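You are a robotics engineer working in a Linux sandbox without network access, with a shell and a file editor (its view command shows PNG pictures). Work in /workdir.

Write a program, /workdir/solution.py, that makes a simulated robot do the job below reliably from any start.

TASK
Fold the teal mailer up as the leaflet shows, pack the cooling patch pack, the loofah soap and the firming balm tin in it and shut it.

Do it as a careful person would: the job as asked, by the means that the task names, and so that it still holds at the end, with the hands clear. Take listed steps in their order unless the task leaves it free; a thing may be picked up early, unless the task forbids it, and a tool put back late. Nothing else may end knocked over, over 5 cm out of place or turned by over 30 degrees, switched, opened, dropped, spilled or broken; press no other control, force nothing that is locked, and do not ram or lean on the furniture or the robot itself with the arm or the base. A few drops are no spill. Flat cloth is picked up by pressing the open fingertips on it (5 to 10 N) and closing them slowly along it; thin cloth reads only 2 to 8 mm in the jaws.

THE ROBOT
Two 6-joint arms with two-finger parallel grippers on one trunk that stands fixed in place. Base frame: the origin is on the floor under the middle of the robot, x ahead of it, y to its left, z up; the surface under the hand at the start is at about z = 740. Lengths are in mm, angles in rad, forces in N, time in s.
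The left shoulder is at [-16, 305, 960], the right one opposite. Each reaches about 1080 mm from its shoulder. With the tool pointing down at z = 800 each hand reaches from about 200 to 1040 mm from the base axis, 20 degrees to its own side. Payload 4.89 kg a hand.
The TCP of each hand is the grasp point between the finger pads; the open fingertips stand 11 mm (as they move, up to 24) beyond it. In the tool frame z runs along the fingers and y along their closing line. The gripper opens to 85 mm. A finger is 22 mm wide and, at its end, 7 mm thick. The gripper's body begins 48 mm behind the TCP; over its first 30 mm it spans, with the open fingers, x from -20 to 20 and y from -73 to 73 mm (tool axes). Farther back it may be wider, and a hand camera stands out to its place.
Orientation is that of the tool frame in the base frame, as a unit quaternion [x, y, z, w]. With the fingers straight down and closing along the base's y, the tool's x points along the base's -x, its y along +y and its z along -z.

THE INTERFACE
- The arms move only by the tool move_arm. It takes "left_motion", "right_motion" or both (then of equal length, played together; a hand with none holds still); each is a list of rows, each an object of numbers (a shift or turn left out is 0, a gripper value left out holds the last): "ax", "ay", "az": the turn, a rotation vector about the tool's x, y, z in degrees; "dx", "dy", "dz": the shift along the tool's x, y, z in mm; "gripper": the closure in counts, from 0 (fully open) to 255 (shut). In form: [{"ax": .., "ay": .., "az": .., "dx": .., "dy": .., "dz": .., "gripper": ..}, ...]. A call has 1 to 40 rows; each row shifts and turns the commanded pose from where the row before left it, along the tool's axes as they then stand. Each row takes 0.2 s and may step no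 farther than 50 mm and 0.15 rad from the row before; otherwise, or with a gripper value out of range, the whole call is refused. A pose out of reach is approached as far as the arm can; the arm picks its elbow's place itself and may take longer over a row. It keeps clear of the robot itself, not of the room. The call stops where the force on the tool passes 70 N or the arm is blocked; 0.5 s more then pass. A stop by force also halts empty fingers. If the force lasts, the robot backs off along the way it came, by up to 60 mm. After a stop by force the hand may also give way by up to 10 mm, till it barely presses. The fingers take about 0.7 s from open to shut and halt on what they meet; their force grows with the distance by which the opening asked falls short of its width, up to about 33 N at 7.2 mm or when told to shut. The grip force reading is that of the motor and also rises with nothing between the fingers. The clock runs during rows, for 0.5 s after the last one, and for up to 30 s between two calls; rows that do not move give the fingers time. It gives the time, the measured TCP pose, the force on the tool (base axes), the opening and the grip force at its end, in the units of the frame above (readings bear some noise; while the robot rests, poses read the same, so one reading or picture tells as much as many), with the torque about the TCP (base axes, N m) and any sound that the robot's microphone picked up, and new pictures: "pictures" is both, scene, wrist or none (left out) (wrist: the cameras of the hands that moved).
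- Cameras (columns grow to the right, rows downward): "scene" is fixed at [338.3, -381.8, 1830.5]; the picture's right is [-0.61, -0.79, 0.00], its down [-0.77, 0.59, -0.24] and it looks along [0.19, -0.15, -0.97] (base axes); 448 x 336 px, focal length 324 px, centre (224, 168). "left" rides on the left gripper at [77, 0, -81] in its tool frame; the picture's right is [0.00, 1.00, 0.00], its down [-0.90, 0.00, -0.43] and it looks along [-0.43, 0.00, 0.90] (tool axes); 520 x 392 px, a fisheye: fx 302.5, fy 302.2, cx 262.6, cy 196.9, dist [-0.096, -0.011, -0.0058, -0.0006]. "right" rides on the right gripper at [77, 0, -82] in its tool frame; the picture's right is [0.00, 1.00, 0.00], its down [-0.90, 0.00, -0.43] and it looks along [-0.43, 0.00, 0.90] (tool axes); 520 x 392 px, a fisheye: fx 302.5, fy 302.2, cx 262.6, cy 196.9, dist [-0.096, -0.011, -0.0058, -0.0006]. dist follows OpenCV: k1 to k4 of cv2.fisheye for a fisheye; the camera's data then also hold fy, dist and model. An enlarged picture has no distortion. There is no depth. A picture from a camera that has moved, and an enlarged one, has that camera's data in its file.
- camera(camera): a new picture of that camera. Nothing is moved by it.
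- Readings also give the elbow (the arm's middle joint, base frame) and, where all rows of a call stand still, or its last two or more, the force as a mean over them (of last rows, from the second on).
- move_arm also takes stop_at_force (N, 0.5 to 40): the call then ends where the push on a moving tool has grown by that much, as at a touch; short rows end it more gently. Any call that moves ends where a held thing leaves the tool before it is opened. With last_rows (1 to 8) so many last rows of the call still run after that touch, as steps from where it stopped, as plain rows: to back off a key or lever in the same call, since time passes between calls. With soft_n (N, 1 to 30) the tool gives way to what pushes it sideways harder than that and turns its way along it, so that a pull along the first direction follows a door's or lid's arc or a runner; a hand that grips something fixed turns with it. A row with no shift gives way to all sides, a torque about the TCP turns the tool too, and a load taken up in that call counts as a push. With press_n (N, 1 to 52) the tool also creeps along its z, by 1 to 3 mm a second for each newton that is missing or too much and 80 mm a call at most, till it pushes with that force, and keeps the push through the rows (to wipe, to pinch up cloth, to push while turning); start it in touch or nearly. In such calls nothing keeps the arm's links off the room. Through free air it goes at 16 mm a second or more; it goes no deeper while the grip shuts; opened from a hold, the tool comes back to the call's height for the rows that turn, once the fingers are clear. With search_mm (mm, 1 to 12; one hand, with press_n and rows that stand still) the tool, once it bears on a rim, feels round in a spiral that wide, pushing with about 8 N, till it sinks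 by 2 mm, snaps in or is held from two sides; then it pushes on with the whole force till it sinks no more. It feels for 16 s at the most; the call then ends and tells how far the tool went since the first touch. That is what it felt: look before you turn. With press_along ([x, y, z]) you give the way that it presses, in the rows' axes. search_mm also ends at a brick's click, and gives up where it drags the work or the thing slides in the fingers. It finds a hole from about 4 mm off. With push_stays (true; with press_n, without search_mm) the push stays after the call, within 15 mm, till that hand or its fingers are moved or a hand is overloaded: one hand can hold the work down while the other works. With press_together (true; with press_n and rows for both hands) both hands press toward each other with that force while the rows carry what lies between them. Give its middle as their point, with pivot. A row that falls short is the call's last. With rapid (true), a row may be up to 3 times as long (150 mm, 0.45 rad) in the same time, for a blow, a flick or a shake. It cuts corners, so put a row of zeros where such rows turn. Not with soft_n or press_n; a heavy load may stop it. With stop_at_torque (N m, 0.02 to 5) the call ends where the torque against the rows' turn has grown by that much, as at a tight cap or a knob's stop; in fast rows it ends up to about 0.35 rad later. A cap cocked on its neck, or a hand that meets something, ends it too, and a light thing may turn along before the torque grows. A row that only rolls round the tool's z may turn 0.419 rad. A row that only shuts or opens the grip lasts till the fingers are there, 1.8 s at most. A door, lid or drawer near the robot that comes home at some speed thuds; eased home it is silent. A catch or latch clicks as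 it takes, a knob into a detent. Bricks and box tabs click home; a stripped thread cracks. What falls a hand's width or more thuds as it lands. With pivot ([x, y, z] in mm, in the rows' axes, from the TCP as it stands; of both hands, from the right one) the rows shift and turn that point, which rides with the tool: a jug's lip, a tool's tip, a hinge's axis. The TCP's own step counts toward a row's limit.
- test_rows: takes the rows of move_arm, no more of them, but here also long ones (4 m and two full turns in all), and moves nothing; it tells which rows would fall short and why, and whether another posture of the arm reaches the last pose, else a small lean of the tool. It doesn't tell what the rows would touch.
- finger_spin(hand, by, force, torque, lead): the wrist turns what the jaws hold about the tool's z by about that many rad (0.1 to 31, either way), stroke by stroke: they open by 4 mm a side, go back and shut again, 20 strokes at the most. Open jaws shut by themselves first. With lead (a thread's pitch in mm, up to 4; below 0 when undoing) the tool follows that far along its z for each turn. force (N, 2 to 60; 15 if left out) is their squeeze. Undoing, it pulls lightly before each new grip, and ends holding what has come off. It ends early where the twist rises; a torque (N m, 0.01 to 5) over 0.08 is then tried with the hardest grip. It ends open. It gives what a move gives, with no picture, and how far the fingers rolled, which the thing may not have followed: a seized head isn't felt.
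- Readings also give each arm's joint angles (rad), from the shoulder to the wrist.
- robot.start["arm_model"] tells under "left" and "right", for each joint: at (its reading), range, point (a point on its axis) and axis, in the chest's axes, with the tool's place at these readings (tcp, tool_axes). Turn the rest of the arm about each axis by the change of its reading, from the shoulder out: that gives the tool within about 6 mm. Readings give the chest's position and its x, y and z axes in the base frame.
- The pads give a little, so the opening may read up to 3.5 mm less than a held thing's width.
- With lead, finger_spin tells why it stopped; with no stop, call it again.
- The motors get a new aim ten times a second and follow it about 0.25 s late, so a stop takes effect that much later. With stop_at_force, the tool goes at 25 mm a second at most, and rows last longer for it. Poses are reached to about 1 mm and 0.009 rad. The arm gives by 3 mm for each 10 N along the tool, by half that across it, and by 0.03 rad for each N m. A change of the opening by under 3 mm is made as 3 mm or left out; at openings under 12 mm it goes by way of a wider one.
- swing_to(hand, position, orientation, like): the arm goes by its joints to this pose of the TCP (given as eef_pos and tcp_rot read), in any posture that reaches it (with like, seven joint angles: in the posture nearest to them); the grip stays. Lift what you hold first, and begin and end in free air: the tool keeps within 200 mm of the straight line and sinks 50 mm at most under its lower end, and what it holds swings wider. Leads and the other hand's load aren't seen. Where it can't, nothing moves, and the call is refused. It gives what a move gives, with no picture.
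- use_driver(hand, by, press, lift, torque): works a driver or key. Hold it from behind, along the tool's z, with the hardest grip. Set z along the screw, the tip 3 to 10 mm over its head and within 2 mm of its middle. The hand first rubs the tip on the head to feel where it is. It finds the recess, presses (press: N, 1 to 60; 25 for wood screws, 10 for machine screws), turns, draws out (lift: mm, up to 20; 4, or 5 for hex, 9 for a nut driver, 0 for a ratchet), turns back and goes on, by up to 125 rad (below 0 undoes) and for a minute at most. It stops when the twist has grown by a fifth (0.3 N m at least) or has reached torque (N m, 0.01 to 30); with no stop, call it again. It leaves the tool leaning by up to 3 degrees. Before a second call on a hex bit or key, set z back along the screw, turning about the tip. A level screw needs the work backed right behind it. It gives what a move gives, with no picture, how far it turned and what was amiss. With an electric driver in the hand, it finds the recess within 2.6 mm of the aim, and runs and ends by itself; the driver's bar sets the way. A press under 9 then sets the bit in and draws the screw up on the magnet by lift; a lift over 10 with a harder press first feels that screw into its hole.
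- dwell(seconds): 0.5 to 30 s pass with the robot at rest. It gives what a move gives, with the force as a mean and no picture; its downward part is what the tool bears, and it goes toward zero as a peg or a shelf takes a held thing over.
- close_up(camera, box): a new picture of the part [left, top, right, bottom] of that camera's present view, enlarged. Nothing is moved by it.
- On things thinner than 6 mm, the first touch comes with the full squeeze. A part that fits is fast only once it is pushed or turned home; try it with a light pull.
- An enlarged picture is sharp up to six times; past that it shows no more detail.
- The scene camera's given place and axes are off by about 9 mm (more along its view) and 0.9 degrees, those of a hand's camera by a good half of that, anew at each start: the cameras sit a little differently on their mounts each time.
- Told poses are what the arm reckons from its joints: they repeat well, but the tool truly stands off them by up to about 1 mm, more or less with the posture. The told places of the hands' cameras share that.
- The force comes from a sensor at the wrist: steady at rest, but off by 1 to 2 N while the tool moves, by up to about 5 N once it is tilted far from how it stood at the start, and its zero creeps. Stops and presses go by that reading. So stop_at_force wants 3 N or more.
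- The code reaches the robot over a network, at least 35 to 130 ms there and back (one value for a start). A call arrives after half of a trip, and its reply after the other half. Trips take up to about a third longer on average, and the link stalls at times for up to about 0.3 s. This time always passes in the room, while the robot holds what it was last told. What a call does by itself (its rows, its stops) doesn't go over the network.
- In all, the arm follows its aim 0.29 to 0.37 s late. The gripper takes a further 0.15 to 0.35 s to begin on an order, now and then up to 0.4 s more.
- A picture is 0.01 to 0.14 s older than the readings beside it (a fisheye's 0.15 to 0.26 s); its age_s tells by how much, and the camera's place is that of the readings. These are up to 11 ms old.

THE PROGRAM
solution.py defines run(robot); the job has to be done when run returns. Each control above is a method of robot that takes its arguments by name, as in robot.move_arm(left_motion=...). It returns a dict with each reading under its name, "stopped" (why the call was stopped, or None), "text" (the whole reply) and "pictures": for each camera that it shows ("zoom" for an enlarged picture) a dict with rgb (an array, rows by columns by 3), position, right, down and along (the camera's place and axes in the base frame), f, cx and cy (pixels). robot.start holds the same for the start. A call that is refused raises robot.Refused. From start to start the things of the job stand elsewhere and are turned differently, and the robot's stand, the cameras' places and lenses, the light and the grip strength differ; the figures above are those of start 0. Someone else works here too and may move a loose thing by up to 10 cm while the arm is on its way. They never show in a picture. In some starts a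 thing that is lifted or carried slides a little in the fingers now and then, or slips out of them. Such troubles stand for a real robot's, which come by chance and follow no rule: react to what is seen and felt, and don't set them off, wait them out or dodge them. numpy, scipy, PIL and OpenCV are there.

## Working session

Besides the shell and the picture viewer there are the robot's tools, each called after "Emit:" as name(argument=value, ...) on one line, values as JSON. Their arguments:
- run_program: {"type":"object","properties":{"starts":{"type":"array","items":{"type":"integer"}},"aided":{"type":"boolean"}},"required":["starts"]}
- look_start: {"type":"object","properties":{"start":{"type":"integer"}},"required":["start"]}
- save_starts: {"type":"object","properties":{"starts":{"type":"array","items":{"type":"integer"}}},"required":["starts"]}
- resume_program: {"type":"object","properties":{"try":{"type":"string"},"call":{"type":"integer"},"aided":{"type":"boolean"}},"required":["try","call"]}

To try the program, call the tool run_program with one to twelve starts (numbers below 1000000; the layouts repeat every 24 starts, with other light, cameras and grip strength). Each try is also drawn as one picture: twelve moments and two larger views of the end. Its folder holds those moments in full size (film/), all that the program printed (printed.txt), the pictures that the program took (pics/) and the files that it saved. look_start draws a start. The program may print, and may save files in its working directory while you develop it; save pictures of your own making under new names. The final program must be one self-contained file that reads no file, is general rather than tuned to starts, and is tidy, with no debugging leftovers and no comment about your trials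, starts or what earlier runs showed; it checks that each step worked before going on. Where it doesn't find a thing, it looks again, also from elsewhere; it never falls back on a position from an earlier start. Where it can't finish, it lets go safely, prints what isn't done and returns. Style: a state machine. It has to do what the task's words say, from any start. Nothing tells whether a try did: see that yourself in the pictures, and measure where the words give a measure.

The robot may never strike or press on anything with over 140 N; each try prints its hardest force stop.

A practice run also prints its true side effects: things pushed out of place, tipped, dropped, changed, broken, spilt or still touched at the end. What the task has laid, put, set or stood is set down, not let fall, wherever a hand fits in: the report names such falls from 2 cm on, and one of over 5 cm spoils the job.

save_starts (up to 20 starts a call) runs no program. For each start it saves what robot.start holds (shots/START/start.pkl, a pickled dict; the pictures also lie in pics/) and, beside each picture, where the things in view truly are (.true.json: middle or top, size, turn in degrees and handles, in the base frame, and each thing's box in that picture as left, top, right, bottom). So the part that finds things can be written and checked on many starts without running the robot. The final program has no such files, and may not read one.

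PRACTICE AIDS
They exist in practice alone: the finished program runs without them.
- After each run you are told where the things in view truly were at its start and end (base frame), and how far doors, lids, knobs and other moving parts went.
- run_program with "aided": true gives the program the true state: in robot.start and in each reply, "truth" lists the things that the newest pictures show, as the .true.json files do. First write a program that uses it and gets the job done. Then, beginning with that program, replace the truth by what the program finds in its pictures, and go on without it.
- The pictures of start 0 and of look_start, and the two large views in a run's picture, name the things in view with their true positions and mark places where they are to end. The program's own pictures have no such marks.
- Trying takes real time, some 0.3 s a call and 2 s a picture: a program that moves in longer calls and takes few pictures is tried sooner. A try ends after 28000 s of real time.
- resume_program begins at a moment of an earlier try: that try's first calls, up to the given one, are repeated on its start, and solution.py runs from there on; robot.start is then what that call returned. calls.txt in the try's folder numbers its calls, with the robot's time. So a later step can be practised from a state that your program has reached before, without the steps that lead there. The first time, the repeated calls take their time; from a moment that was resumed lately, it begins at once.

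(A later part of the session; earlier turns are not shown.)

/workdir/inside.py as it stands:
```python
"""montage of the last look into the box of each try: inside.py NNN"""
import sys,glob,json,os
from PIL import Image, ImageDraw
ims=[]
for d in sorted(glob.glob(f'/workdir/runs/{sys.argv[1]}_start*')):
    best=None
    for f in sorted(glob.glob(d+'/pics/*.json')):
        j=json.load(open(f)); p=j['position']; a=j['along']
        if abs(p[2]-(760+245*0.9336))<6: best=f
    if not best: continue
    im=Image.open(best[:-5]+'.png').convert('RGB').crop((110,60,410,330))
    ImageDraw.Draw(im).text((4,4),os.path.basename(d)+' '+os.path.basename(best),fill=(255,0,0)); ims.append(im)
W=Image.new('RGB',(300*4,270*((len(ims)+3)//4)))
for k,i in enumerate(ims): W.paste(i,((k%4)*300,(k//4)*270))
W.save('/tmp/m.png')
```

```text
truly, parts that move: teal mailer right wall top turns from 90 (shut) to 0 (open) degrees: 0 at the start, -0.6 to 94.4 on the way, 93.1 at the end; teal mailer right outer wall turns from 90 (shut) to 0 (open) degrees: -0 at the start, -0 to 90.4 on the way, 89.6 at the end; teal mailer right inner wall turns from 90 (shut) to 0 (open) degrees: 0 at the start, 0 to 115.5 on the way, 86.2 at the end; teal mailer right back ear turns from 90 (shut) to 0 (open) degrees: 0 at the start, -12.9 to 138.4 on the way, 89.5 at the end; teal mailer right front ear turns from 90 (shut) to 0 (open) degrees: -0 at the start, -9.7 to 140.9 on the way, 89.5 at the end; teal mailer right lid wing turns from 90 (shut) to 0 (open) degrees: 0 at the start, -0.5 to 158.3 on the way, 89 at the end; teal mailer back wall turns from 90 (shut) to 0 (open) degrees: -0 at the start, -0.4 to 142.3 on the way, 91 at the end; teal mailer front wall turns from 90 (shut) to 0 (open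) degrees: -0 at the start, -3.2 to 139.5 on the way, 89.4 at the end
The mailer is folded, packed and shut.

start 182: the program ran to its end; ended at 809 s after 357 calls; force stops 0; side effects: none; picture: runs/075_start182/film.png
truly, at the start (base frame, mm): teal mailer middle [728.0, 155.0, 741.0], turned -70.0 degrees; cooling patch pack middle [485.0, 367.0, 749.0], turned -17.0 degrees; teal mailer inside top [732.0, 156.0, 743.0], turned -70.0 degrees; loofah soap middle [550.0, 263.0, 750.0], turned -144.0 degrees; firming balm tin middle [932.0, -126.0, 749.0], turned 159.0 degrees; wiring chart middle [839.0, 598.0, 873.0], turned 135.0 degrees; teal mailer left inner wall middle [662.0, 334.0, 741.0], turned to 0.0 degrees (shut 90.0, open 0.0); teal mailer left wall top middle [673.0, 303.0, 741.0], turned to 0.0 degrees (shut 90.0, open 0.0); teal mailer left outer wall middle [685.0, 271.0, 741.0], turned to -0.0 degrees (shut 90.0, open 0.0); teal mailer right front ear middle [687.0, 17.0, 741.0], turned to -0.0 degrees (shut 90.0, open 0.0); teal mailer left back ear middle [768.0, 292.0, 741.0], turned to 0.0 degrees (shut 90.0, open 0.0); teal mailer left front ear middle [608.0, 233.0, 741.0], turned to -0.0 degrees (shut 90.0, open 0.0); teal mailer left lid wing middle [854.0, 313.0, 741.0], turned to 0.0 degrees (shut 90.0, open 0.0); teal mailer right inner wall middle [794.0, -25.0, 741.0], turned to 0.0 degrees (shut 90.0, open 0.0); teal mailer right wall top middle [783.0, 7.0, 741.0], turned to 0.0 degrees (shut 90.0, open 0.0); teal mailer front wall middle [646.0, 125.0, 741.0], turned to 0.0 degrees (shut 90.0, open 0.0)
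truly, at the end (base frame, mm): teal mailer left wall top middle [696.0, 264.0, 802.0], turned to 92.9 degrees (shut 90.0, open 0.0); teal mailer right wall top middle [729.0, 87.0, 802.0], turned to 93.6 degrees (shut 90.0, open 0.0); teal mailer left lid wing middle [698.0, 256.0, 778.0], turned to 92.3 degrees (shut 90.0, open 0.0); teal mailer right lid wing middle [728.0, 95.0, 778.0], turned to 89.4 degrees (shut 90.0, open 0.0); teal mailer left outer wall middle [695.0, 268.0, 772.0], turned to 89.6 degrees (shut 90.0, open 0.0); teal mailer left inner wall middle [696.0, 261.0, 772.0], turned to 86.4 degrees (shut 90.0, open 0.0); teal mailer right outer wall middle [729.0, 84.0, 772.0], turned to 89.6 degrees (shut 90.0, open 0.0); teal mailer right inner wall middle [728.0, 91.0, 772.0], turned to 85.8 degrees (shut 90.0, open 0.0); teal mailer lid middle [713.0, 176.0, 800.0], turned to 91.3 degrees (shut 90.0, open 0.0); teal mailer front wall middle [656.0, 165.0, 772.0], turned to 89.3 degrees (shut 90.0, open 0.0); teal mailer tuck flap middle [659.0, 166.0, 771.0], turned to 88.2 degrees (shut 90.0, open 0.0); teal mailer back wall middle [767.0, 186.0, 772.0], turned to 91.1 degrees (shut 90.0, open 0.0); wiring chart middle [839.0, 598.0, 873.0], turned 135.0 degrees
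truly, parts that move: teal mailer left inner wall turns from 90 (shut) to 0 (open) degrees: 0 at the start, 0 to 107.6 on the way, 86.4 at the end; teal mailer left wall top turns from 90 (shut) to 0 (open) degrees: 0 at the start, 0 to 98.5 on the way, 92.9 at the end; teal mailer left outer wall turns from 90 (shut) to 0 (open) degrees: -0 at the start, -0 to 90.4 on the way, 89.6 at the end; teal mailer right front ear turns from 90 (shut) to 0 (open) degrees: -0 at the start, -11.7 to 138.1 on the way, 89.5 at the end; teal mailer left back ear turns from 90 (shut) to 0 (open) degrees: 0 at the start, -11.3 to 137 on the way, 89.5 at the end; teal mailer left front ear turns from 90 (shut) to 0 (open) degrees: -0 at the start, -11.7 to 137.1 on the way, 89.5 at the end; teal mailer left lid wing turns from 90 (shut) to 0 (open) degrees: 0 at the start, -1.5 to 158.7 on the way, 92.3 at the end; teal mailer right inner wall turns from 90 (shut) to 0 (open) degrees: 0 at the start, 0 to 115.6 on the way, 85.8 at the end
Setback while trying to pack the goods: the cooling patch pack doesn't sit square in the jaws
Setback while trying to pack the goods: the cooling patch pack lies elsewhere now
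The mailer is folded, packed and shut.

start 183: the program ran to its end; ended at 811 s after 357 calls; force stops 0; side effects: none; picture: runs/075_start183/film.png
truly, at the start (base frame, mm): teal mailer middle [589.0, -471.0, 741.0], turned 60.0 degrees; cooling patch pack middle [565.0, -60.0, 749.0], turned 27.0 degrees; teal mailer inside top [586.0, -469.0, 743.0], turned 60.0 degrees; loofah soap middle [780.0, -309.0, 750.0], turned 60.0 degrees; firming balm tin middle [681.0, -840.0, 749.0], turned -39.0 degrees; teal mailer left lid wing middle [387.0, -474.0, 741.0], turned to 0.0 degrees (shut 90.0, open 0.0); teal mailer left back ear middle [457.0, -527.0, 741.0], turned to 0.0 degrees (shut 90.0, open 0.0); teal mailer lid middle [440.0, -384.0, 741.0], turned to -0.0 degrees (shut 90.0, open 0.0); teal mailer back wall middle [514.0, -427.0, 741.0], turned to -0.0 degrees (shut 90.0, open 0.0); teal mailer tuck flap middle [370.0, -343.0, 741.0], turned to -0.0 degrees (shut 90.0, open 0.0); teal mailer left outer wall middle [527.0, -578.0, 741.0], turned to -0.0 degrees (shut 90.0, open 0.0); teal mailer left wall top middle [509.0, -607.0, 741.0], turned to 0.0 degrees (shut 90.0, open 0.0); teal mailer left inner wall middle [493.0, -636.0, 741.0], turned to 0.0 degrees (shut 90.0, open 0.0); teal mailer right lid wing middle [492.0, -293.0, 741.0], turned to 0.0 degrees (shut 90.0, open 0.0); teal mailer right back ear middle [573.0, -329.0, 741.0], turned to 0.0 degrees (shut 90.0, open 0.0); teal mailer left front ear middle [605.0, -614.0, 741.0], turned to -0.0 degrees (shut 90.0, open 0.0)
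truly, at the end (base frame, mm): teal mailer left wall top middle [528.0, 60.0, 802.0], turned to 92.9 degrees (shut 90.0, open 0.0); teal mailer right wall top middle [521.0, -121.0, 802.0], turned to 92.7 degrees (shut 90.0, open 0.0); teal mailer left lid wing middle [528.0, 51.0, 778.0], turned to 90.2 degrees (shut 90.0, open 0.0); teal mailer right lid wing middle [521.0, -113.0, 778.0], turned to 89.1 degrees (shut 90.0, open 0.0); teal mailer left outer wall middle [528.0, 63.0, 772.0], turned to 89.6 degrees (shut 90.0, open 0.0); teal mailer right outer wall middle [521.0, -124.0, 772.0], turned to 89.6 degrees (shut 90.0, open 0.0); teal mailer left inner wall middle [528.0, 56.0, 772.0], turned to 86.4 degrees (shut 90.0, open 0.0); teal mailer right inner wall middle [521.0, -117.0, 772.0], turned to 86.6 degrees (shut 90.0, open 0.0); teal mailer lid middle [525.0, -30.0, 801.0], turned to 90.8 degrees (shut 90.0, open 0.0); teal mailer tuck flap middle [470.0, -28.0, 772.0], turned to 88.8 degrees (shut 90.0, open 0.0); teal mailer front wall middle [467.0, -28.0, 772.0], turned to 89.2 degrees (shut 90.0, open 0.0); teal mailer back wall middle [580.0, -33.0, 772.0], turned to 91.1 degrees (shut 90.0, open 0.0)
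truly, parts that move: teal mailer left lid wing turns from 90 (shut) to 0 (open) degrees: 0 at the start, -1.5 to 156.9 on the way, 90.2 at the end; teal mailer left back ear turns from 90 (shut) to 0 (open) degrees: 0 at the start, -14.5 to 138.2 on the way, 89.5 at the end; teal mailer lid turns from 90 (shut) to 0 (open) degrees: -0 at the start, -10.5 to 90.8 on the way, 90.8 at the end; teal mailer back wall turns from 90 (shut) to 0 (open) degrees: -0 at the start, -0.4 to 143 on the way, 91.1 at the end; teal mailer tuck flap turns from 90 (shut) to 0 (open) degrees: -0 at the start, -0 to 117.5 on the way, 88.8 at the end; teal mailer left outer wall turns from 90 (shut) to 0 (open) degrees: -0 at the start, -0 to 90.4 on the way, 89.6 at the end; teal mailer left wall top turns from 90 (shut) to 0 (open) degrees: 0 at the start, 0 to 98.4 on the way, 92.9 at the end; teal mailer left inner wall turns from 90 (shut) to 0 (open) degrees: 0 at the start, 0 to 107.3 on the way, 86.4 at the end
Setback while trying to slide the blank to the table's edge: the fingertip caught on something
Setback while trying to slide the blank to the table's edge: the fingertip caught on something
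The mailer is folded, packed and shut.

start 184: the program ran to its end; ended at 877 s after 379 calls; force stops 0; side effects: none; picture: runs/075_start184/film.png
truly, at the start (base frame, mm): teal mailer middle [422.0, -469.0, 741.0], turned -105.0 degrees; cooling patch pack middle [651.0, -184.0, 749.0], turned 11.0 degrees; teal mailer inside top [426.0, -470.0, 743.0], turned -105.0 degrees; loofah soap middle [595.0, -306.0, 750.0], turned 142.0 degrees; firming balm tin middle [567.0, -816.0, 749.0], turned -162.0 degrees; teal mailer back wall middle [507.0, -492.0, 741.0], turned to -0.0 degrees (shut 90.0, open 0.0); teal mailer front wall middle [339.0, -446.0, 741.0], turned to 0.0 degrees (shut 90.0, open 0.0); teal mailer left outer wall middle [455.0, -349.0, 741.0], turned to -0.0 degrees (shut 90.0, open 0.0); teal mailer left back ear middle [535.0, -381.0, 741.0], turned to 0.0 degrees (shut 90.0, open 0.0); teal mailer right outer wall middle [390.0, -589.0, 741.0], turned to -0.0 degrees (shut 90.0, open 0.0); teal mailer right back ear middle [475.0, -602.0, 741.0], turned to 0.0 degrees (shut 90.0, open 0.0); teal mailer lid middle [589.0, -514.0, 741.0], turned to -0.0 degrees (shut 90.0, open 0.0); teal mailer left wall top middle [464.0, -317.0, 741.0], turned to 0.0 degrees (shut 90.0, open 0.0); teal mailer left front ear middle [370.0, -336.0, 741.0], turned to -0.0 degrees (shut 90.0, open 0.0); teal mailer right front ear middle [310.0, -557.0, 741.0], turned to -0.0 degrees (shut 90.0, open 0.0); teal mailer right wall top middle [381.0, -621.0, 741.0], turned to 0.0 degrees (shut 90.0, open 0.0)
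truly, at the end (base frame, mm): teal mailer left wall top middle [531.0, -4.0, 802.0], turned to 93.2 degrees (shut 90.0, open 0.0); teal mailer right wall top middle [530.0, -184.0, 802.0], turned to 92.8 degrees (shut 90.0, open 0.0); teal mailer left lid wing middle [532.0, -12.0, 778.0], turned to 91.0 degrees (shut 90.0, open 0.0); teal mailer right lid wing middle [531.0, -176.0, 778.0], turned to 89.0 degrees (shut 90.0, open 0.0); teal mailer left outer wall middle [531.0, -1.0, 772.0], turned to 89.6 degrees (shut 90.0, open 0.0); teal mailer right outer wall middle [530.0, -188.0, 772.0], turned to 89.6 degrees (shut 90.0, open 0.0); teal mailer left inner wall middle [531.0, -8.0, 772.0], turned to 86.1 degrees (shut 90.0, open 0.0); teal mailer right inner wall middle [530.0, -180.0, 772.0], turned to 86.5 degrees (shut 90.0, open 0.0); teal mailer lid middle [531.0, -94.0, 800.0], turned to 91.1 degrees (shut 90.0, open 0.0); teal mailer front wall middle [474.0, -94.0, 772.0], turned to 89.2 degrees (shut 90.0, open 0.0); teal mailer tuck flap middle [477.0, -94.0, 771.0], turned to 88.5 degrees (shut 90.0, open 0.0); teal mailer back wall middle [587.0, -94.0, 772.0], turned to 91.2 degrees (shut 90.0, open 0.0); wiring chart middle [866.0, -170.0, 873.0], turned 90.0 degrees
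truly, parts that move: teal mailer back wall turns from 90 (shut) to 0 (open) degrees: -0 at the start, -0.3 to 142.8 on the way, 91.2 at the end; teal mailer front wall turns from 90 (shut) to 0 (open) degrees: 0 at the start, -3.2 to 137.9 on the way, 89.2 at the end; teal mailer left outer wall turns from 90 (shut) to 0 (open) degrees: -0 at the start, -0.2 to 90.4 on the way, 89.6 at the end; teal mailer left back ear turns from 90 (shut) to 0 (open) degrees: 0 at the start, -14.1 to 141.5 on the way, 89.5 at the end; teal mailer right outer wall turns from 90 (shut) to 0 (open) degrees: -0 at the start, -0 to 90.4 on the way, 89.6 at the end; teal mailer right back ear turns from 90 (shut) to 0 (open) degrees: 0 at the start, -14.1 to 138.9 on the way, 89.5 at the end; teal mailer lid turns from 90 (shut) to 0 (open) degrees: -0 at the start, -11 to 91.1 on the way, 91.1 at the end; teal mailer left wall top turns from 90 (shut) to 0 (open) degrees: 0 at the start, 0 to 98.5 on the way, 93.2 at the end
Setback while trying to clear the way for the blank: stopped in row 19 (right hand): the held thing left the tool; the commanded pose is now the measured one
Setback while trying to slide the blank to the table's edge: the fingertip caught on something
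Setback while trying to slide the blank to the table's edge: the fingertip caught on something
Setback while trying to slide the blank to the table's edge: the fingertip caught on something
Setback while trying to pack the goods: the firming balm tin doesn't sit square in the jaws
Setback while trying to pack the goods: the firming balm tin lies elsewhere now
The mailer is folded, packed and shut.

start 185: the program ran to its end; ended at 773 s after 341 calls; force stops 0; side effects: none; picture: runs/075_start185/film.png
truly, at the start (base frame, mm): teal mailer middle [784.0, 70.0, 741.0], turned -131.0 degrees; cooling patch pack middle [743.0, 294.0, 749.0], turned -175.0 degrees; teal mailer inside top [787.0, 67.0, 743.0], turned -131.0 degrees; loofah soap middle [602.0, 255.0, 750.0], turned 46.0 degrees; firming balm tin middle [1016.0, -178.0, 749.0], turned 106.0 degrees; teal mailer right inner wall middle [659.0, -75.0, 741.0], turned to -0.0 degrees (shut 90.0, open 0.0); wiring chart middle [874.0, 492.0, 873.0], turned 135.0 degrees; teal mailer right wall top middle [681.0, -50.0, 741.0], turned to -0.0 degrees (shut 90.0, open 0.0); teal mailer left front ear middle [794.0, 213.0, 741.0], turned to -0.0 degrees (shut 90.0, open 0.0); teal mailer right outer wall middle [703.0, -24.0, 741.0], turned to -0.0 degrees (shut 90.0, open 0.0); teal mailer front wall middle [718.0, 126.0, 741.0], turned to 0.0 degrees (shut 90.0, open 0.0); teal mailer right front ear middle [644.0, 39.0, 741.0], turned to -0.0 degrees (shut 90.0, open 0.0); teal mailer right back ear middle [774.0, -73.0, 741.0], turned to 0.0 degrees (shut 90.0, open 0.0); teal mailer left outer wall middle [865.0, 164.0, 741.0], turned to -0.0 degrees (shut 90.0, open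 0.0); teal mailer left wall top middle [887.0, 189.0, 741.0], turned to 0.0 degrees (shut 90.0, open 0.0); teal mailer left inner wall middle [908.0, 215.0, 741.0], turned to 0.0 degrees (shut 90.0, open 0.0)
truly, at the end (base frame, mm): teal mailer left wall top middle [648.0, 190.0, 802.0], turned to 93.0 degrees (shut 90.0, open 0.0); teal mailer right wall top middle [708.0, 20.0, 802.0], turned to 93.5 degrees (shut 90.0, open 0.0); teal mailer left lid wing middle [651.0, 183.0, 778.0], turned to 89.0 degrees (shut 90.0, open 0.0); teal mailer right lid wing middle [706.0, 28.0, 778.0], turned to 89.0 degrees (shut 90.0, open 0.0); teal mailer left outer wall middle [647.0, 193.0, 772.0], turned to 89.6 degrees (shut 90.0, open 0.0); teal mailer right outer wall middle [709.0, 17.0, 772.0], turned to 89.6 degrees (shut 90.0, open 0.0); teal mailer left inner wall middle [649.0, 187.0, 772.0], turned to 86.4 degrees (shut 90.0, open 0.0); teal mailer right inner wall middle [707.0, 24.0, 772.0], turned to 85.8 degrees (shut 90.0, open 0.0); teal mailer lid middle [678.0, 105.0, 800.0], turned to 91.2 degrees (shut 90.0, open 0.0); teal mailer front wall middle [624.0, 86.0, 772.0], turned to 89.2 degrees (shut 90.0, open 0.0); teal mailer tuck flap middle [627.0, 87.0, 771.0], turned to 88.4 degrees (shut 90.0, open 0.0); teal mailer back wall middle [731.0, 124.0, 772.0], turned to 91.2 degrees (shut 90.0, open 0.0); wiring chart middle [874.0, 492.0, 873.0], turned 135.0 degrees
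truly, parts that move: teal mailer right inner wall turns from 90 (shut) to 0 (open) degrees: -0 at the start, -0 to 115.4 on the way, 85.8 at the end; teal mailer right wall top turns from 90 (shut) to 0 (open) degrees: -0 at the start, -0.5 to 94.9 on the way, 93.5 at the end; teal mailer left front ear turns from 90 (shut) to 0 (open) degrees: -0 at the start, -13.9 to 138.8 on the way, 89.5 at the end; teal mailer right outer wall turns from 90 (shut) to 0 (open) degrees: -0 at the start, -0 to 90.4 on the way, 89.6 at the end; teal mailer front wall turns from 90 (shut) to 0 (open) degrees: 0 at the start, -3.1 to 141.5 on the way, 89.2 at the end; teal mailer right front ear turns from 90 (shut) to 0 (open) degrees: -0 at the start, -13.9 to 138.7 on the way, 89.5 at the end; teal mailer right back ear turns from 90 (shut) to 0 (open) degrees: 0 at the start, -13.8 to 137.6 on the way, 89.5 at the end; teal mailer left outer wall turns from 90 (shut) to 0 (open) degrees: -0 at the start, -0 to 90.4 on the way, 89.6 at the end
The mailer is folded, packed and shut.

start 186: the program ran to its end; ended at 948 s after 394 calls; force stops 0; side effects: none; picture: runs/075_start186/film.png
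truly, at the start (base frame, mm): teal mailer middle [585.0, -526.0, 741.0], turned 70.0 degrees; cooling patch pack middle [519.0, -245.0, 749.0], turned -15.0 degrees; teal mailer inside top [581.0, -525.0, 743.0], turned 70.0 degrees; loofah soap middle [531.0, -136.0, 750.0], turned -62.0 degrees; firming balm tin middle [437.0, -781.0, 749.0], turned -175.0 degrees; teal mailer back wall middle [503.0, -496.0, 741.0], turned to -0.0 degrees (shut 90.0, open 0.0); teal mailer lid middle [423.0, -467.0, 741.0], turned to -0.0 degrees (shut 90.0, open 0.0); teal mailer left lid wing middle [387.0, -564.0, 741.0], turned to 0.0 degrees (shut 90.0, open 0.0); teal mailer right lid wing middle [459.0, -368.0, 741.0], turned to 0.0 degrees (shut 90.0, open 0.0); teal mailer left back ear middle [465.0, -605.0, 741.0], turned to 0.0 degrees (shut 90.0, open 0.0); teal mailer right back ear middle [545.0, -389.0, 741.0], turned to 0.0 degrees (shut 90.0, open 0.0); teal mailer tuck flap middle [347.0, -438.0, 741.0], turned to -0.0 degrees (shut 90.0, open 0.0); teal mailer left outer wall middle [542.0, -643.0, 741.0], turned to -0.0 degrees (shut 90.0, open 0.0); teal mailer right outer wall middle [628.0, -410.0, 741.0], turned to -0.0 degrees (shut 90.0, open 0.0); teal mailer left wall top middle [530.0, -675.0, 741.0], turned to 0.0 degrees (shut 90.0, open 0.0); teal mailer right wall top middle [640.0, -378.0, 741.0], turned to 0.0 degrees (shut 90.0, open 0.0)
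truly, at the end (base frame, mm): teal mailer left wall top middle [532.0, 9.0, 802.0], turned to 94.2 degrees (shut 90.0, open 0.0); teal mailer right wall top middle [528.0, -172.0, 802.0], turned to 92.8 degrees (shut 90.0, open 0.0); teal mailer left lid wing middle [533.0, 0.0, 778.0], turned to 90.4 degrees (shut 90.0, open 0.0); teal mailer right lid wing middle [529.0, -164.0, 778.0], turned to 89.0 degrees (shut 90.0, open 0.0); teal mailer left outer wall middle [533.0, 12.0, 772.0], turned to 89.6 degrees (shut 90.0, open 0.0); teal mailer right outer wall middle [528.0, -175.0, 772.0], turned to 89.6 degrees (shut 90.0, open 0.0); teal mailer left inner wall middle [532.0, 5.0, 772.0], turned to 85.2 degrees (shut 90.0, open 0.0); teal mailer right inner wall middle [529.0, -168.0, 772.0], turned to 86.6 degrees (shut 90.0, open 0.0); teal mailer lid middle [531.0, -81.0, 800.0], turned to 91.4 degrees (shut 90.0, open 0.0); teal mailer front wall middle [474.0, -80.0, 772.0], turned to 89.3 degrees (shut 90.0, open 0.0); teal mailer tuck flap middle [477.0, -80.0, 771.0], turned to 88.2 degrees (shut 90.0, open 0.0); teal mailer back wall middle [586.0, -83.0, 772.0], turned to 91.0 degrees (shut 90.0, open 0.0); wiring chart middle [866.0, -170.0, 873.0], turned 90.0 degrees
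truly, parts that move: teal mailer back wall turns from 90 (shut) to 0 (open) degrees: -0 at the start, -0.4 to 142.3 on the way, 91 at the end; teal mailer lid turns from 90 (shut) to 0 (open) degrees: -0 at the start, -10.8 to 91.4 on the way, 91.4 at the end; teal mailer left lid wing turns from 90 (shut) to 0 (open) degrees: 0 at the start, -1.4 to 156.5 on the way, 90.4 at the end; teal mailer right lid wing turns from 90 (shut) to 0 (open) degrees: 0 at the start, 0 to 157.6 on the way, 89 at the end; teal mailer left back ear turns from 90 (shut) to 0 (open) degrees: 0 at the start, -13 to 139.7 on the way, 89.5 at the end; teal mailer right back ear turns from 90 (shut) to 0 (open) degrees: 0 at the start, -13 to 137 on the way, 89.5 at the end; teal mailer tuck flap turns from 90 (shut) to 0 (open) degrees: -0 at the start, -0 to 116 on the way, 88.2 at the end; teal mailer left outer wall turns from 90 (shut) to 0 (open) degrees: -0 at the start, -0 to 90.4 on the way, 89.6 at the end
Setback while trying to slide the blank to the table's edge: the fingertip caught on something
Setback while trying to slide the blank to the table's edge: the fingertip caught on something
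Setback while trying to pack the goods: stopped in row 10 (right hand): the held thing left the tool; the commanded pose is now the measured one
Setback while trying to pack the goods: the cooling patch pack lies elsewhere now
The mailer is folded, packed and shut.

start 187: the program ran to its end; ended at 770 s after 337 calls; force stops 0; side effects: none; picture: runs/075_start187/film.png
truly, at the start (base frame, mm): teal mailer middle [512.0, -515.0, 741.0], turned -66.0 degrees; cooling patch pack middle [452.0, -87.0, 749.0], turned -67.0 degrees; teal mailer inside top [515.0, -514.0, 743.0], turned -66.0 degrees; loofah soap middle [468.0, -189.0, 750.0], turned -172.0 degrees; firming balm tin middle [450.0, -908.0, 749.0], turned 109.0 degrees; teal mailer left front ear middle [387.0, -444.0, 741.0], turned to -0.0 degrees (shut 90.0, open 0.0); teal mailer front wall middle [432.0, -550.0, 741.0], turned to 0.0 degrees (shut 90.0, open 0.0); teal mailer left outer wall middle [462.0, -402.0, 741.0], turned to -0.0 degrees (shut 90.0, open 0.0); teal mailer left wall top middle [448.0, -371.0, 741.0], turned to 0.0 degrees (shut 90.0, open 0.0); teal mailer left inner wall middle [435.0, -340.0, 741.0], turned to 0.0 degrees (shut 90.0, open 0.0); teal mailer right front ear middle [479.0, -655.0, 741.0], turned to -0.0 degrees (shut 90.0, open 0.0); teal mailer left back ear middle [544.0, -376.0, 741.0], turned to 0.0 degrees (shut 90.0, open 0.0); teal mailer back wall middle [592.0, -480.0, 741.0], turned to -0.0 degrees (shut 90.0, open 0.0); teal mailer right outer wall middle [561.0, -629.0, 741.0], turned to -0.0 degrees (shut 90.0, open 0.0); wiring chart middle [866.0, -170.0, 873.0], turned 90.0 degrees; teal mailer right wall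 top middle [575.0, -660.0, 741.0], turned to 0.0 degrees (shut 90.0, open 0.0)
truly, at the end (base frame, mm): teal mailer left wall top middle [537.0, -2.0, 802.0], turned to 92.9 degrees (shut 90.0, open 0.0); teal mailer right wall top middle [532.0, -182.0, 802.0], turned to 93.5 degrees (shut 90.0, open 0.0); teal mailer left lid wing middle [538.0, -11.0, 778.0], turned to 92.0 degrees (shut 90.0, open 0.0); teal mailer right lid wing middle [533.0, -174.0, 778.0], turned to 89.1 degrees (shut 90.0, open 0.0); teal mailer left outer wall middle [537.0, 2.0, 772.0], turned to 89.6 degrees (shut 90.0, open 0.0); teal mailer left inner wall middle [537.0, -5.0, 772.0], turned to 86.4 degrees (shut 90.0, open 0.0); teal mailer right outer wall middle [532.0, -185.0, 772.0], turned to 89.6 degrees (shut 90.0, open 0.0); teal mailer right inner wall middle [532.0, -178.0, 772.0], turned to 85.8 degrees (shut 90.0, open 0.0); teal mailer lid middle [535.0, -92.0, 800.0], turned to 91.4 degrees (shut 90.0, open 0.0); teal mailer front wall middle [478.0, -90.0, 772.0], turned to 89.3 degrees (shut 90.0, open 0.0); teal mailer tuck flap middle [481.0, -90.0, 771.0], turned to 88.2 degrees (shut 90.0, open 0.0); teal mailer back wall middle [591.0, -93.0, 772.0], turned to 91.0 degrees (shut 90.0, open 0.0); wiring chart middle [866.0, -170.0, 873.0], turned 90.0 degrees
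truly, parts that move: teal mailer left front ear turns from 90 (shut) to 0 (open) degrees: -0 at the start, -14.2 to 141.7 on the way, 89.5 at the end; teal mailer front wall turns from 90 (shut) to 0 (open) degrees: 0 at the start, -3.2 to 141.7 on the way, 89.3 at the end; teal mailer left outer wall turns from 90 (shut) to 0 (open) degrees: -0 at the start, -0 to 90.4 on the way, 89.6 at the end; teal mailer left wall top turns from 90 (shut) to 0 (open) degrees: 0 at the start, 0 to 98.9 on the way, 92.9 at the end; teal mailer left inner wall turns from 90 (shut) to 0 (open) degrees: 0 at the start, 0 to 107.1 on the way, 86.4 at the end; teal mailer right front ear turns from 90 (shut) to 0 (open) degrees: -0 at the start, -14.2 to 139.1 on the way, 89.5 at the end; teal mailer left back ear turns from 90 (shut) to 0 (open) degrees: 0 at the start, -13.9 to 137.3 on the way, 89.5 at the end; teal mailer back wall turns from 90 (shut) to 0 (open) degrees: -0 at the start, -0.4 to 142.7 on the way, 91 at the end
Setback while trying to slide the blank to the table's edge: the fingertip caught on something
The mailer is folded, packed and shut.

start 188: the program ran to its end; ended at 771 s after 323 calls; force stops 0; side effects: none; picture: runs/075_start188/film.png
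truly, at the start (base frame, mm): teal mailer middle [708.0, 155.0, 741.0], turned -76.0 degrees; cooling patch pack middle [510.0, 482.0, 749.0], turned 136.0 degrees; teal mailer inside top [712.0, 156.0, 743.0], turned -76.0 degrees; loofah soap middle [578.0, 360.0, 750.0], turned -87.0 degrees; firming balm tin middle [884.0, -3.0, 749.0], turned -6.0 degrees; teal mailer right front ear middle [652.0, 23.0, 741.0], turned to -0.0 degrees (shut 90.0, open 0.0); teal mailer right inner wall middle [753.0, -31.0, 741.0], turned to 0.0 degrees (shut 90.0, open 0.0); teal mailer right wall top middle [745.0, 1.0, 741.0], turned to 0.0 degrees (shut 90.0, open 0.0); teal mailer right outer wall middle [737.0, 34.0, 741.0], turned to -0.0 degrees (shut 90.0, open 0.0); teal mailer front wall middle [623.0, 134.0, 741.0], turned to 0.0 degrees (shut 90.0, open 0.0); teal mailer left inner wall middle [663.0, 340.0, 741.0], turned to 0.0 degrees (shut 90.0, open 0.0); teal mailer left front ear middle [597.0, 246.0, 741.0], turned to -0.0 degrees (shut 90.0, open 0.0); teal mailer left wall top middle [670.0, 308.0, 741.0], turned to 0.0 degrees (shut 90.0, open 0.0); teal mailer right back ear middle [818.0, 63.0, 741.0], turned to 0.0 degrees (shut 90.0, open 0.0); teal mailer left outer wall middle [678.0, 275.0, 741.0], turned to -0.0 degrees (shut 90.0, open 0.0); wiring chart middle [803.0, 634.0, 873.0], turned 135.0 degrees
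truly, at the end (base frame, mm): teal mailer right wall top middle [743.0, 69.0, 802.0], turned to 92.9 degrees (shut 90.0, open 0.0); teal mailer left wall top middle [705.0, 246.0, 802.0], turned to 93.7 degrees (shut 90.0, open 0.0); teal mailer right lid wing middle [742.0, 77.0, 778.0], turned to 89.2 degrees (shut 90.0, open 0.0); teal mailer left lid wing middle [708.0, 238.0, 778.0], turned to 90.3 degrees (shut 90.0, open 0.0); teal mailer right outer wall middle [744.0, 66.0, 772.0], turned to 89.6 degrees (shut 90.0, open 0.0); teal mailer left outer wall middle [705.0, 249.0, 772.0], turned to 89.6 degrees (shut 90.0, open 0.0); teal mailer right inner wall middle [742.0, 73.0, 772.0], turned to 86.4 degrees (shut 90.0, open 0.0); teal mailer left inner wall middle [706.0, 242.0, 772.0], turned to 85.7 degrees (shut 90.0, open 0.0); teal mailer lid middle [725.0, 158.0, 800.0], turned to 91.4 degrees (shut 90.0, open 0.0); teal mailer front wall middle [669.0, 146.0, 772.0], turned to 89.3 degrees (shut 90.0, open 0.0); teal mailer tuck flap middle [672.0, 146.0, 771.0], turned to 88.1 degrees (shut 90.0, open 0.0); teal mailer back wall middle [779.0, 169.0, 772.0], turned to 91.0 degrees (shut 90.0, open 0.0); wiring chart middle [803.0, 634.0, 873.0], turned 135.0 degrees
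truly, parts that move: teal mailer right front ear turns from 90 (shut) to 0 (open) degrees: -0 at the start, -16.4 to 140.4 on the way, 89.5 at the end; teal mailer right inner wall turns from 90 (shut) to 0 (open) degrees: 0 at the start, 0 to 120 on the way, 86.4 at the end; teal mailer right wall top turns from 90 (shut) to 0 (open) degrees: 0 at the start, -0.6 to 94.2 on the way, 92.9 at the end; teal mailer right outer wall turns from 90 (shut) to 0 (open) degrees: -0 at the start, -0 to 90.4 on the way, 89.6 at the end; teal mailer front wall turns from 90 (shut) to 0 (open) degrees: 0 at the start, -3.4 to 142.3 on the way, 89.3 at the end; teal mailer left inner wall turns from 90 (shut) to 0 (open) degrees: 0 at the start, 0 to 99.4 on the way, 85.7 at the end; teal mailer left front ear turns from 90 (shut) to 0 (open) degrees: -0 at the start, -16.4 to 136.5 on the way, 89.5 at the end; teal mailer left wall top turns from 90 (shut) to 0 (open) degrees: 0 at the start, 0 to 99.1 on the way, 93.7 at the end
The mailer is folded, packed and shut.

start 189: the program ran to its end; ended at 792 s after 351 calls; force stops 0; side effects: none; picture: runs/075_start189/film.png
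truly, at the start (base frame, mm): teal mailer middle [746.0, -112.0, 741.0], turned -59.0 degrees; cooling patch pack middle [556.0, 95.0, 749.0], turned -152.0 degrees; teal mailer inside top [750.0, -110.0, 743.0], turned -59.0 degrees; loofah soap middle [518.0, 277.0, 750.0], turned -155.0 degrees; firming balm tin middle [971.0, -377.0, 749.0], turned -145.0 degrees; teal mailer left inner wall middle [646.0, 51.0, 741.0], turned to 0.0 degrees (shut 90.0, open 0.0); teal mailer right front ear middle [733.0, -255.0, 741.0], turned to -0.0 degrees (shut 90.0, open 0.0); teal mailer left wall top middle [664.0, 22.0, 741.0], turned to 0.0 degrees (shut 90.0, open 0.0); teal mailer front wall middle [672.0, -157.0, 741.0], turned to 0.0 degrees (shut 90.0, open 0.0); wiring chart middle [768.0, 386.0, 873.0], turned 135.0 degrees; teal mailer left outer wall middle [681.0, -6.0, 741.0], turned to -0.0 degrees (shut 90.0, open 0.0); teal mailer right outer wall middle [811.0, -218.0, 741.0], turned to -0.0 degrees (shut 90.0, open 0.0); teal mailer left front ear middle [613.0, -59.0, 741.0], turned to -0.0 degrees (shut 90.0, open 0.0); teal mailer right wall top middle [829.0, -247.0, 741.0], turned to 0.0 degrees (shut 90.0, open 0.0); teal mailer right inner wall middle [846.0, -275.0, 741.0], turned to 0.0 degrees (shut 90.0, open 0.0); teal mailer left back ear middle [759.0, 31.0, 741.0], turned to 0.0 degrees (shut 90.0, open 0.0)
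truly, at the end (base frame, mm): teal mailer left wall top middle [628.0, 22.0, 802.0], turned to 92.9 degrees (shut 90.0, open 0.0); teal mailer right wall top middle [685.0, -149.0, 802.0], turned to 90.6 degrees (shut 90.0, open 0.0); teal mailer left lid wing middle [631.0, 14.0, 778.0], turned to 91.1 degrees (shut 90.0, open 0.0); teal mailer right lid wing middle [683.0, -142.0, 778.0], turned to 89.0 degrees (shut 90.0, open 0.0); teal mailer left outer wall middle [627.0, 25.0, 772.0], turned to 89.6 degrees (shut 90.0, open 0.0); teal mailer right outer wall middle [686.0, -153.0, 772.0], turned to 89.5 degrees (shut 90.0, open 0.0); teal mailer right inner wall middle [684.0, -146.0, 772.0], turned to 88.7 degrees (shut 90.0, open 0.0); teal mailer left inner wall middle [629.0, 18.0, 772.0], turned to 86.4 degrees (shut 90.0, open 0.0); teal mailer lid middle [657.0, -64.0, 800.0], turned to 91.2 degrees (shut 90.0, open 0.0); teal mailer front wall middle [602.0, -82.0, 772.0], turned to 89.3 degrees (shut 90.0, open 0.0); teal mailer tuck flap middle [605.0, -81.0, 771.0], turned to 88.3 degrees (shut 90.0, open 0.0); teal mailer back wall middle [709.0, -46.0, 772.0], turned to 91.0 degrees (shut 90.0, open 0.0); wiring chart middle [768.0, 386.0, 873.0], turned 135.0 degrees
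truly, parts that move: teal mailer left inner wall turns from 90 (shut) to 0 (open) degrees: 0 at the start, 0 to 106.8 on the way, 86.4 at the end; teal mailer right front ear turns from 90 (shut) to 0 (open) degrees: -0 at the start, -11.9 to 141 on the way, 89.5 at the end; teal mailer left wall top turns from 90 (shut) to 0 (open) degrees: 0 at the start, 0 to 99.1 on the way, 92.9 at the end; teal mailer front wall turns from 90 (shut) to 0 (open) degrees: 0 at the start, -3.3 to 140.6 on the way, 89.3 at the end; teal mailer left outer wall turns from 90 (shut) to 0 (open) degrees: -0 at the start, -0 to 90.4 on the way, 89.6 at the end; teal mailer right outer wall turns from 90 (shut) to 0 (open) degrees: -0 at the start, -0 to 90.4 on the way, 89.5 at the end; teal mailer left front ear turns from 90 (shut) to 0 (open) degrees: -0 at the start, -11.9 to 137.9 on the way, 89.5 at the end; teal mailer right wall top turns from 90 (shut) to 0 (open) degrees: 0 at the start, -0.6 to 90.9 on the way, 90.6 at the end
Setback while trying to pack the goods: stopped in row 9 (right hand): the held thing left the tool; the commanded pose is now the measured one
Setback while trying to pack the goods: the firming balm tin lies elsewhere now
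The mailer is folded, packed and shut.

start 190: the program ran to its end; ended at 779 s after 346 calls; force stops 0; side effects: none; picture: runs/075_start190/film.png
truly, at the start (base frame, mm): teal mailer middle [718.0, -169.0, 741.0], turned -76.0 degrees; cooling patch pack middle [580.0, 169.0, 749.0], turned -128.0 degrees; teal mailer inside top [722.0, -168.0, 743.0], turned -76.0 degrees; loofah soap middle [531.0, 261.0, 750.0], turned 32.0 degrees; firming balm tin middle [967.0, -461.0, 749.0], turned 41.0 degrees; teal mailer right front ear middle [662.0, -301.0, 741.0], turned to -0.0 degrees (shut 90.0, open 0.0); teal mailer front wall middle [634.0, -190.0, 741.0], turned to 0.0 degrees (shut 90.0, open 0.0); wiring chart middle [768.0, 386.0, 873.0], turned 135.0 degrees; teal mailer left inner wall middle [673.0, 17.0, 741.0], turned to 0.0 degrees (shut 90.0, open 0.0); teal mailer right outer wall middle [748.0, -289.0, 741.0], turned to -0.0 degrees (shut 90.0, open 0.0); teal mailer right wall top middle [756.0, -322.0, 741.0], turned to 0.0 degrees (shut 90.0, open 0.0); teal mailer left wall top middle [680.0, -16.0, 741.0], turned to 0.0 degrees (shut 90.0, open 0.0); teal mailer right inner wall middle [764.0, -354.0, 741.0], turned to 0.0 degrees (shut 90.0, open 0.0); teal mailer left outer wall middle [689.0, -48.0, 741.0], turned to -0.0 degrees (shut 90.0, open 0.0); teal mailer left front ear middle [608.0, -78.0, 741.0], turned to -0.0 degrees (shut 90.0, open 0.0); teal mailer left back ear middle [774.0, -37.0, 741.0], turned to 0.0 degrees (shut 90.0, open 0.0)
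truly, at the end (base frame, mm): teal mailer right wall top middle [695.0, -155.0, 802.0], turned to 93.4 degrees (shut 90.0, open 0.0); teal mailer left wall top middle [634.0, 15.0, 802.0], turned to 92.8 degrees (shut 90.0, open 0.0); teal mailer right lid wing middle [693.0, -146.0, 778.0], turned to 91.7 degrees (shut 90.0, open 0.0); teal mailer left lid wing middle [638.0, 8.0, 778.0], turned to 89.0 degrees (shut 90.0, open 0.0); teal mailer right outer wall middle [696.0, -158.0, 772.0], turned to 89.6 degrees (shut 90.0, open 0.0); teal mailer left outer wall middle [633.0, 18.0, 772.0], turned to 89.6 degrees (shut 90.0, open 0.0); teal mailer right inner wall middle [694.0, -151.0, 772.0], turned to 85.9 degrees (shut 90.0, open 0.0); teal mailer left inner wall middle [636.0, 11.0, 772.0], turned to 86.5 degrees (shut 90.0, open 0.0); teal mailer lid middle [665.0, -70.0, 800.0], turned to 91.2 degrees (shut 90.0, open 0.0); teal mailer front wall middle [611.0, -89.0, 772.0], turned to 89.2 degrees (shut 90.0, open 0.0); teal mailer tuck flap middle [614.0, -88.0, 771.0], turned to 88.4 degrees (shut 90.0, open 0.0); teal mailer back wall middle [717.0, -51.0, 772.0], turned to 91.2 degrees (shut 90.0, open 0.0); wiring chart middle [768.0, 386.0, 873.0], turned 135.0 degrees
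truly, parts that move: teal mailer right front ear turns from 90 (shut) to 0 (open) degrees: -0 at the start, -9.3 to 141.5 on the way, 89.5 at the end; teal mailer front wall turns from 90 (shut) to 0 (open) degrees: 0 at the start, -3.3 to 139.4 on the way, 89.2 at the end; teal mailer left inner wall turns from 90 (shut) to 0 (open) degrees: 0 at the start, 0 to 109.4 on the way, 86.5 at the end; teal mailer right outer wall turns from 90 (shut) to 0 (open) degrees: -0 at the start, -0 to 90.4 on the way, 89.6 at the end; teal mailer right wall top turns from 90 (shut) to 0 (open) degrees: 0 at the start, -0.5 to 94.4 on the way, 93.4 at the end; teal mailer left wall top turns from 90 (shut) to 0 (open) degrees: 0 at the start, 0 to 98.6 on the way, 92.8 at the end; teal mailer right inner wall turns from 90 (shut) to 0 (open) degrees: 0 at the start, 0 to 114.4 on the way, 85.9 at the end; teal mailer left outer wall turns from 90 (shut) to 0 (open) degrees: -0 at the start, -0 to 90.4 on the way, 89.6 at the end
Setback while trying to pack the goods: the cooling patch pack doesn't sit square in the jaws
Setback while trying to pack the goods: the cooling patch pack lies elsewhere now
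The mailer is folded, packed and shut.
```

```bash
cd /workdir && python3 inside.py 075 && cmp solution.py runs/075_start190/solution.py && echo same; for k in "left the tool" "sit square" "caught"; do echo "$k: $(grep -l "$k" runs/07[45]_start*/printed.txt | wc -l)"; done; grep -L "folded, packed and shut" runs/07[45]_start*/printed.txt; grep -l "could be made out" runs/07[45]_start*/printed.txt
```

```text
same
left the tool: 8
sit square: 6
caught: 11
```

View /tmp/m.png

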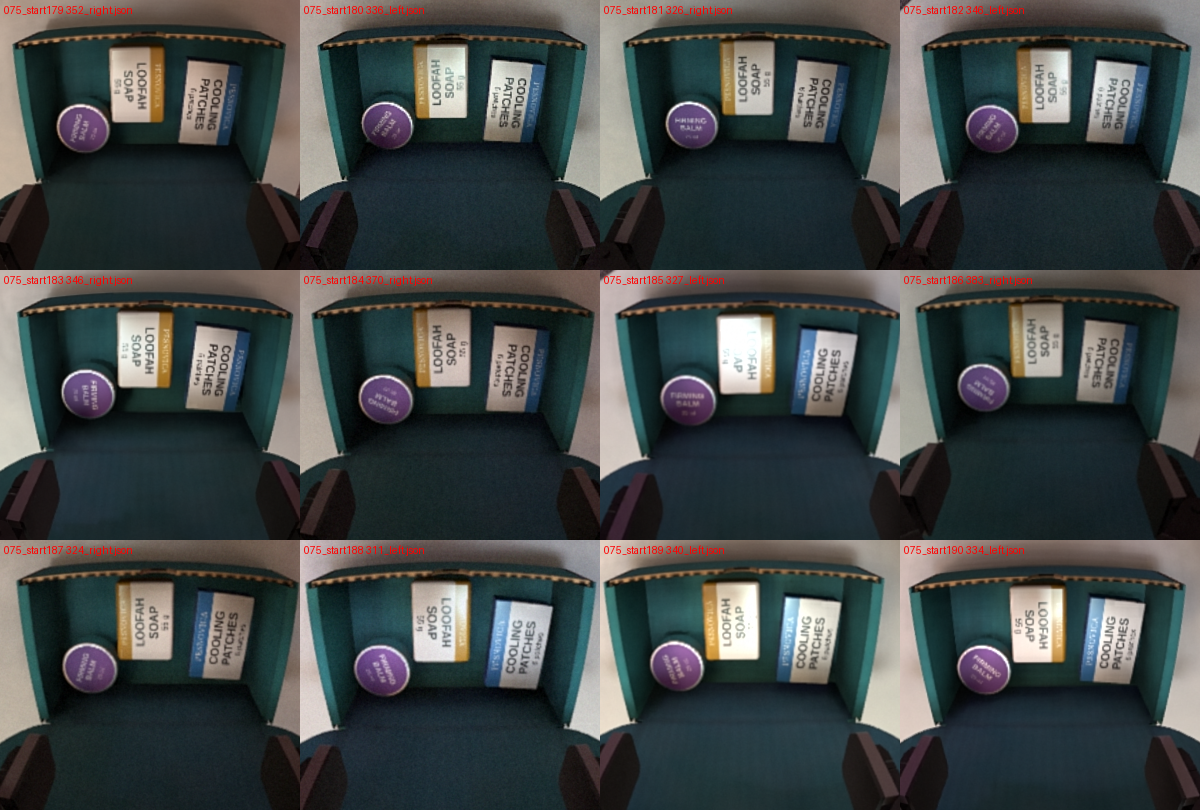

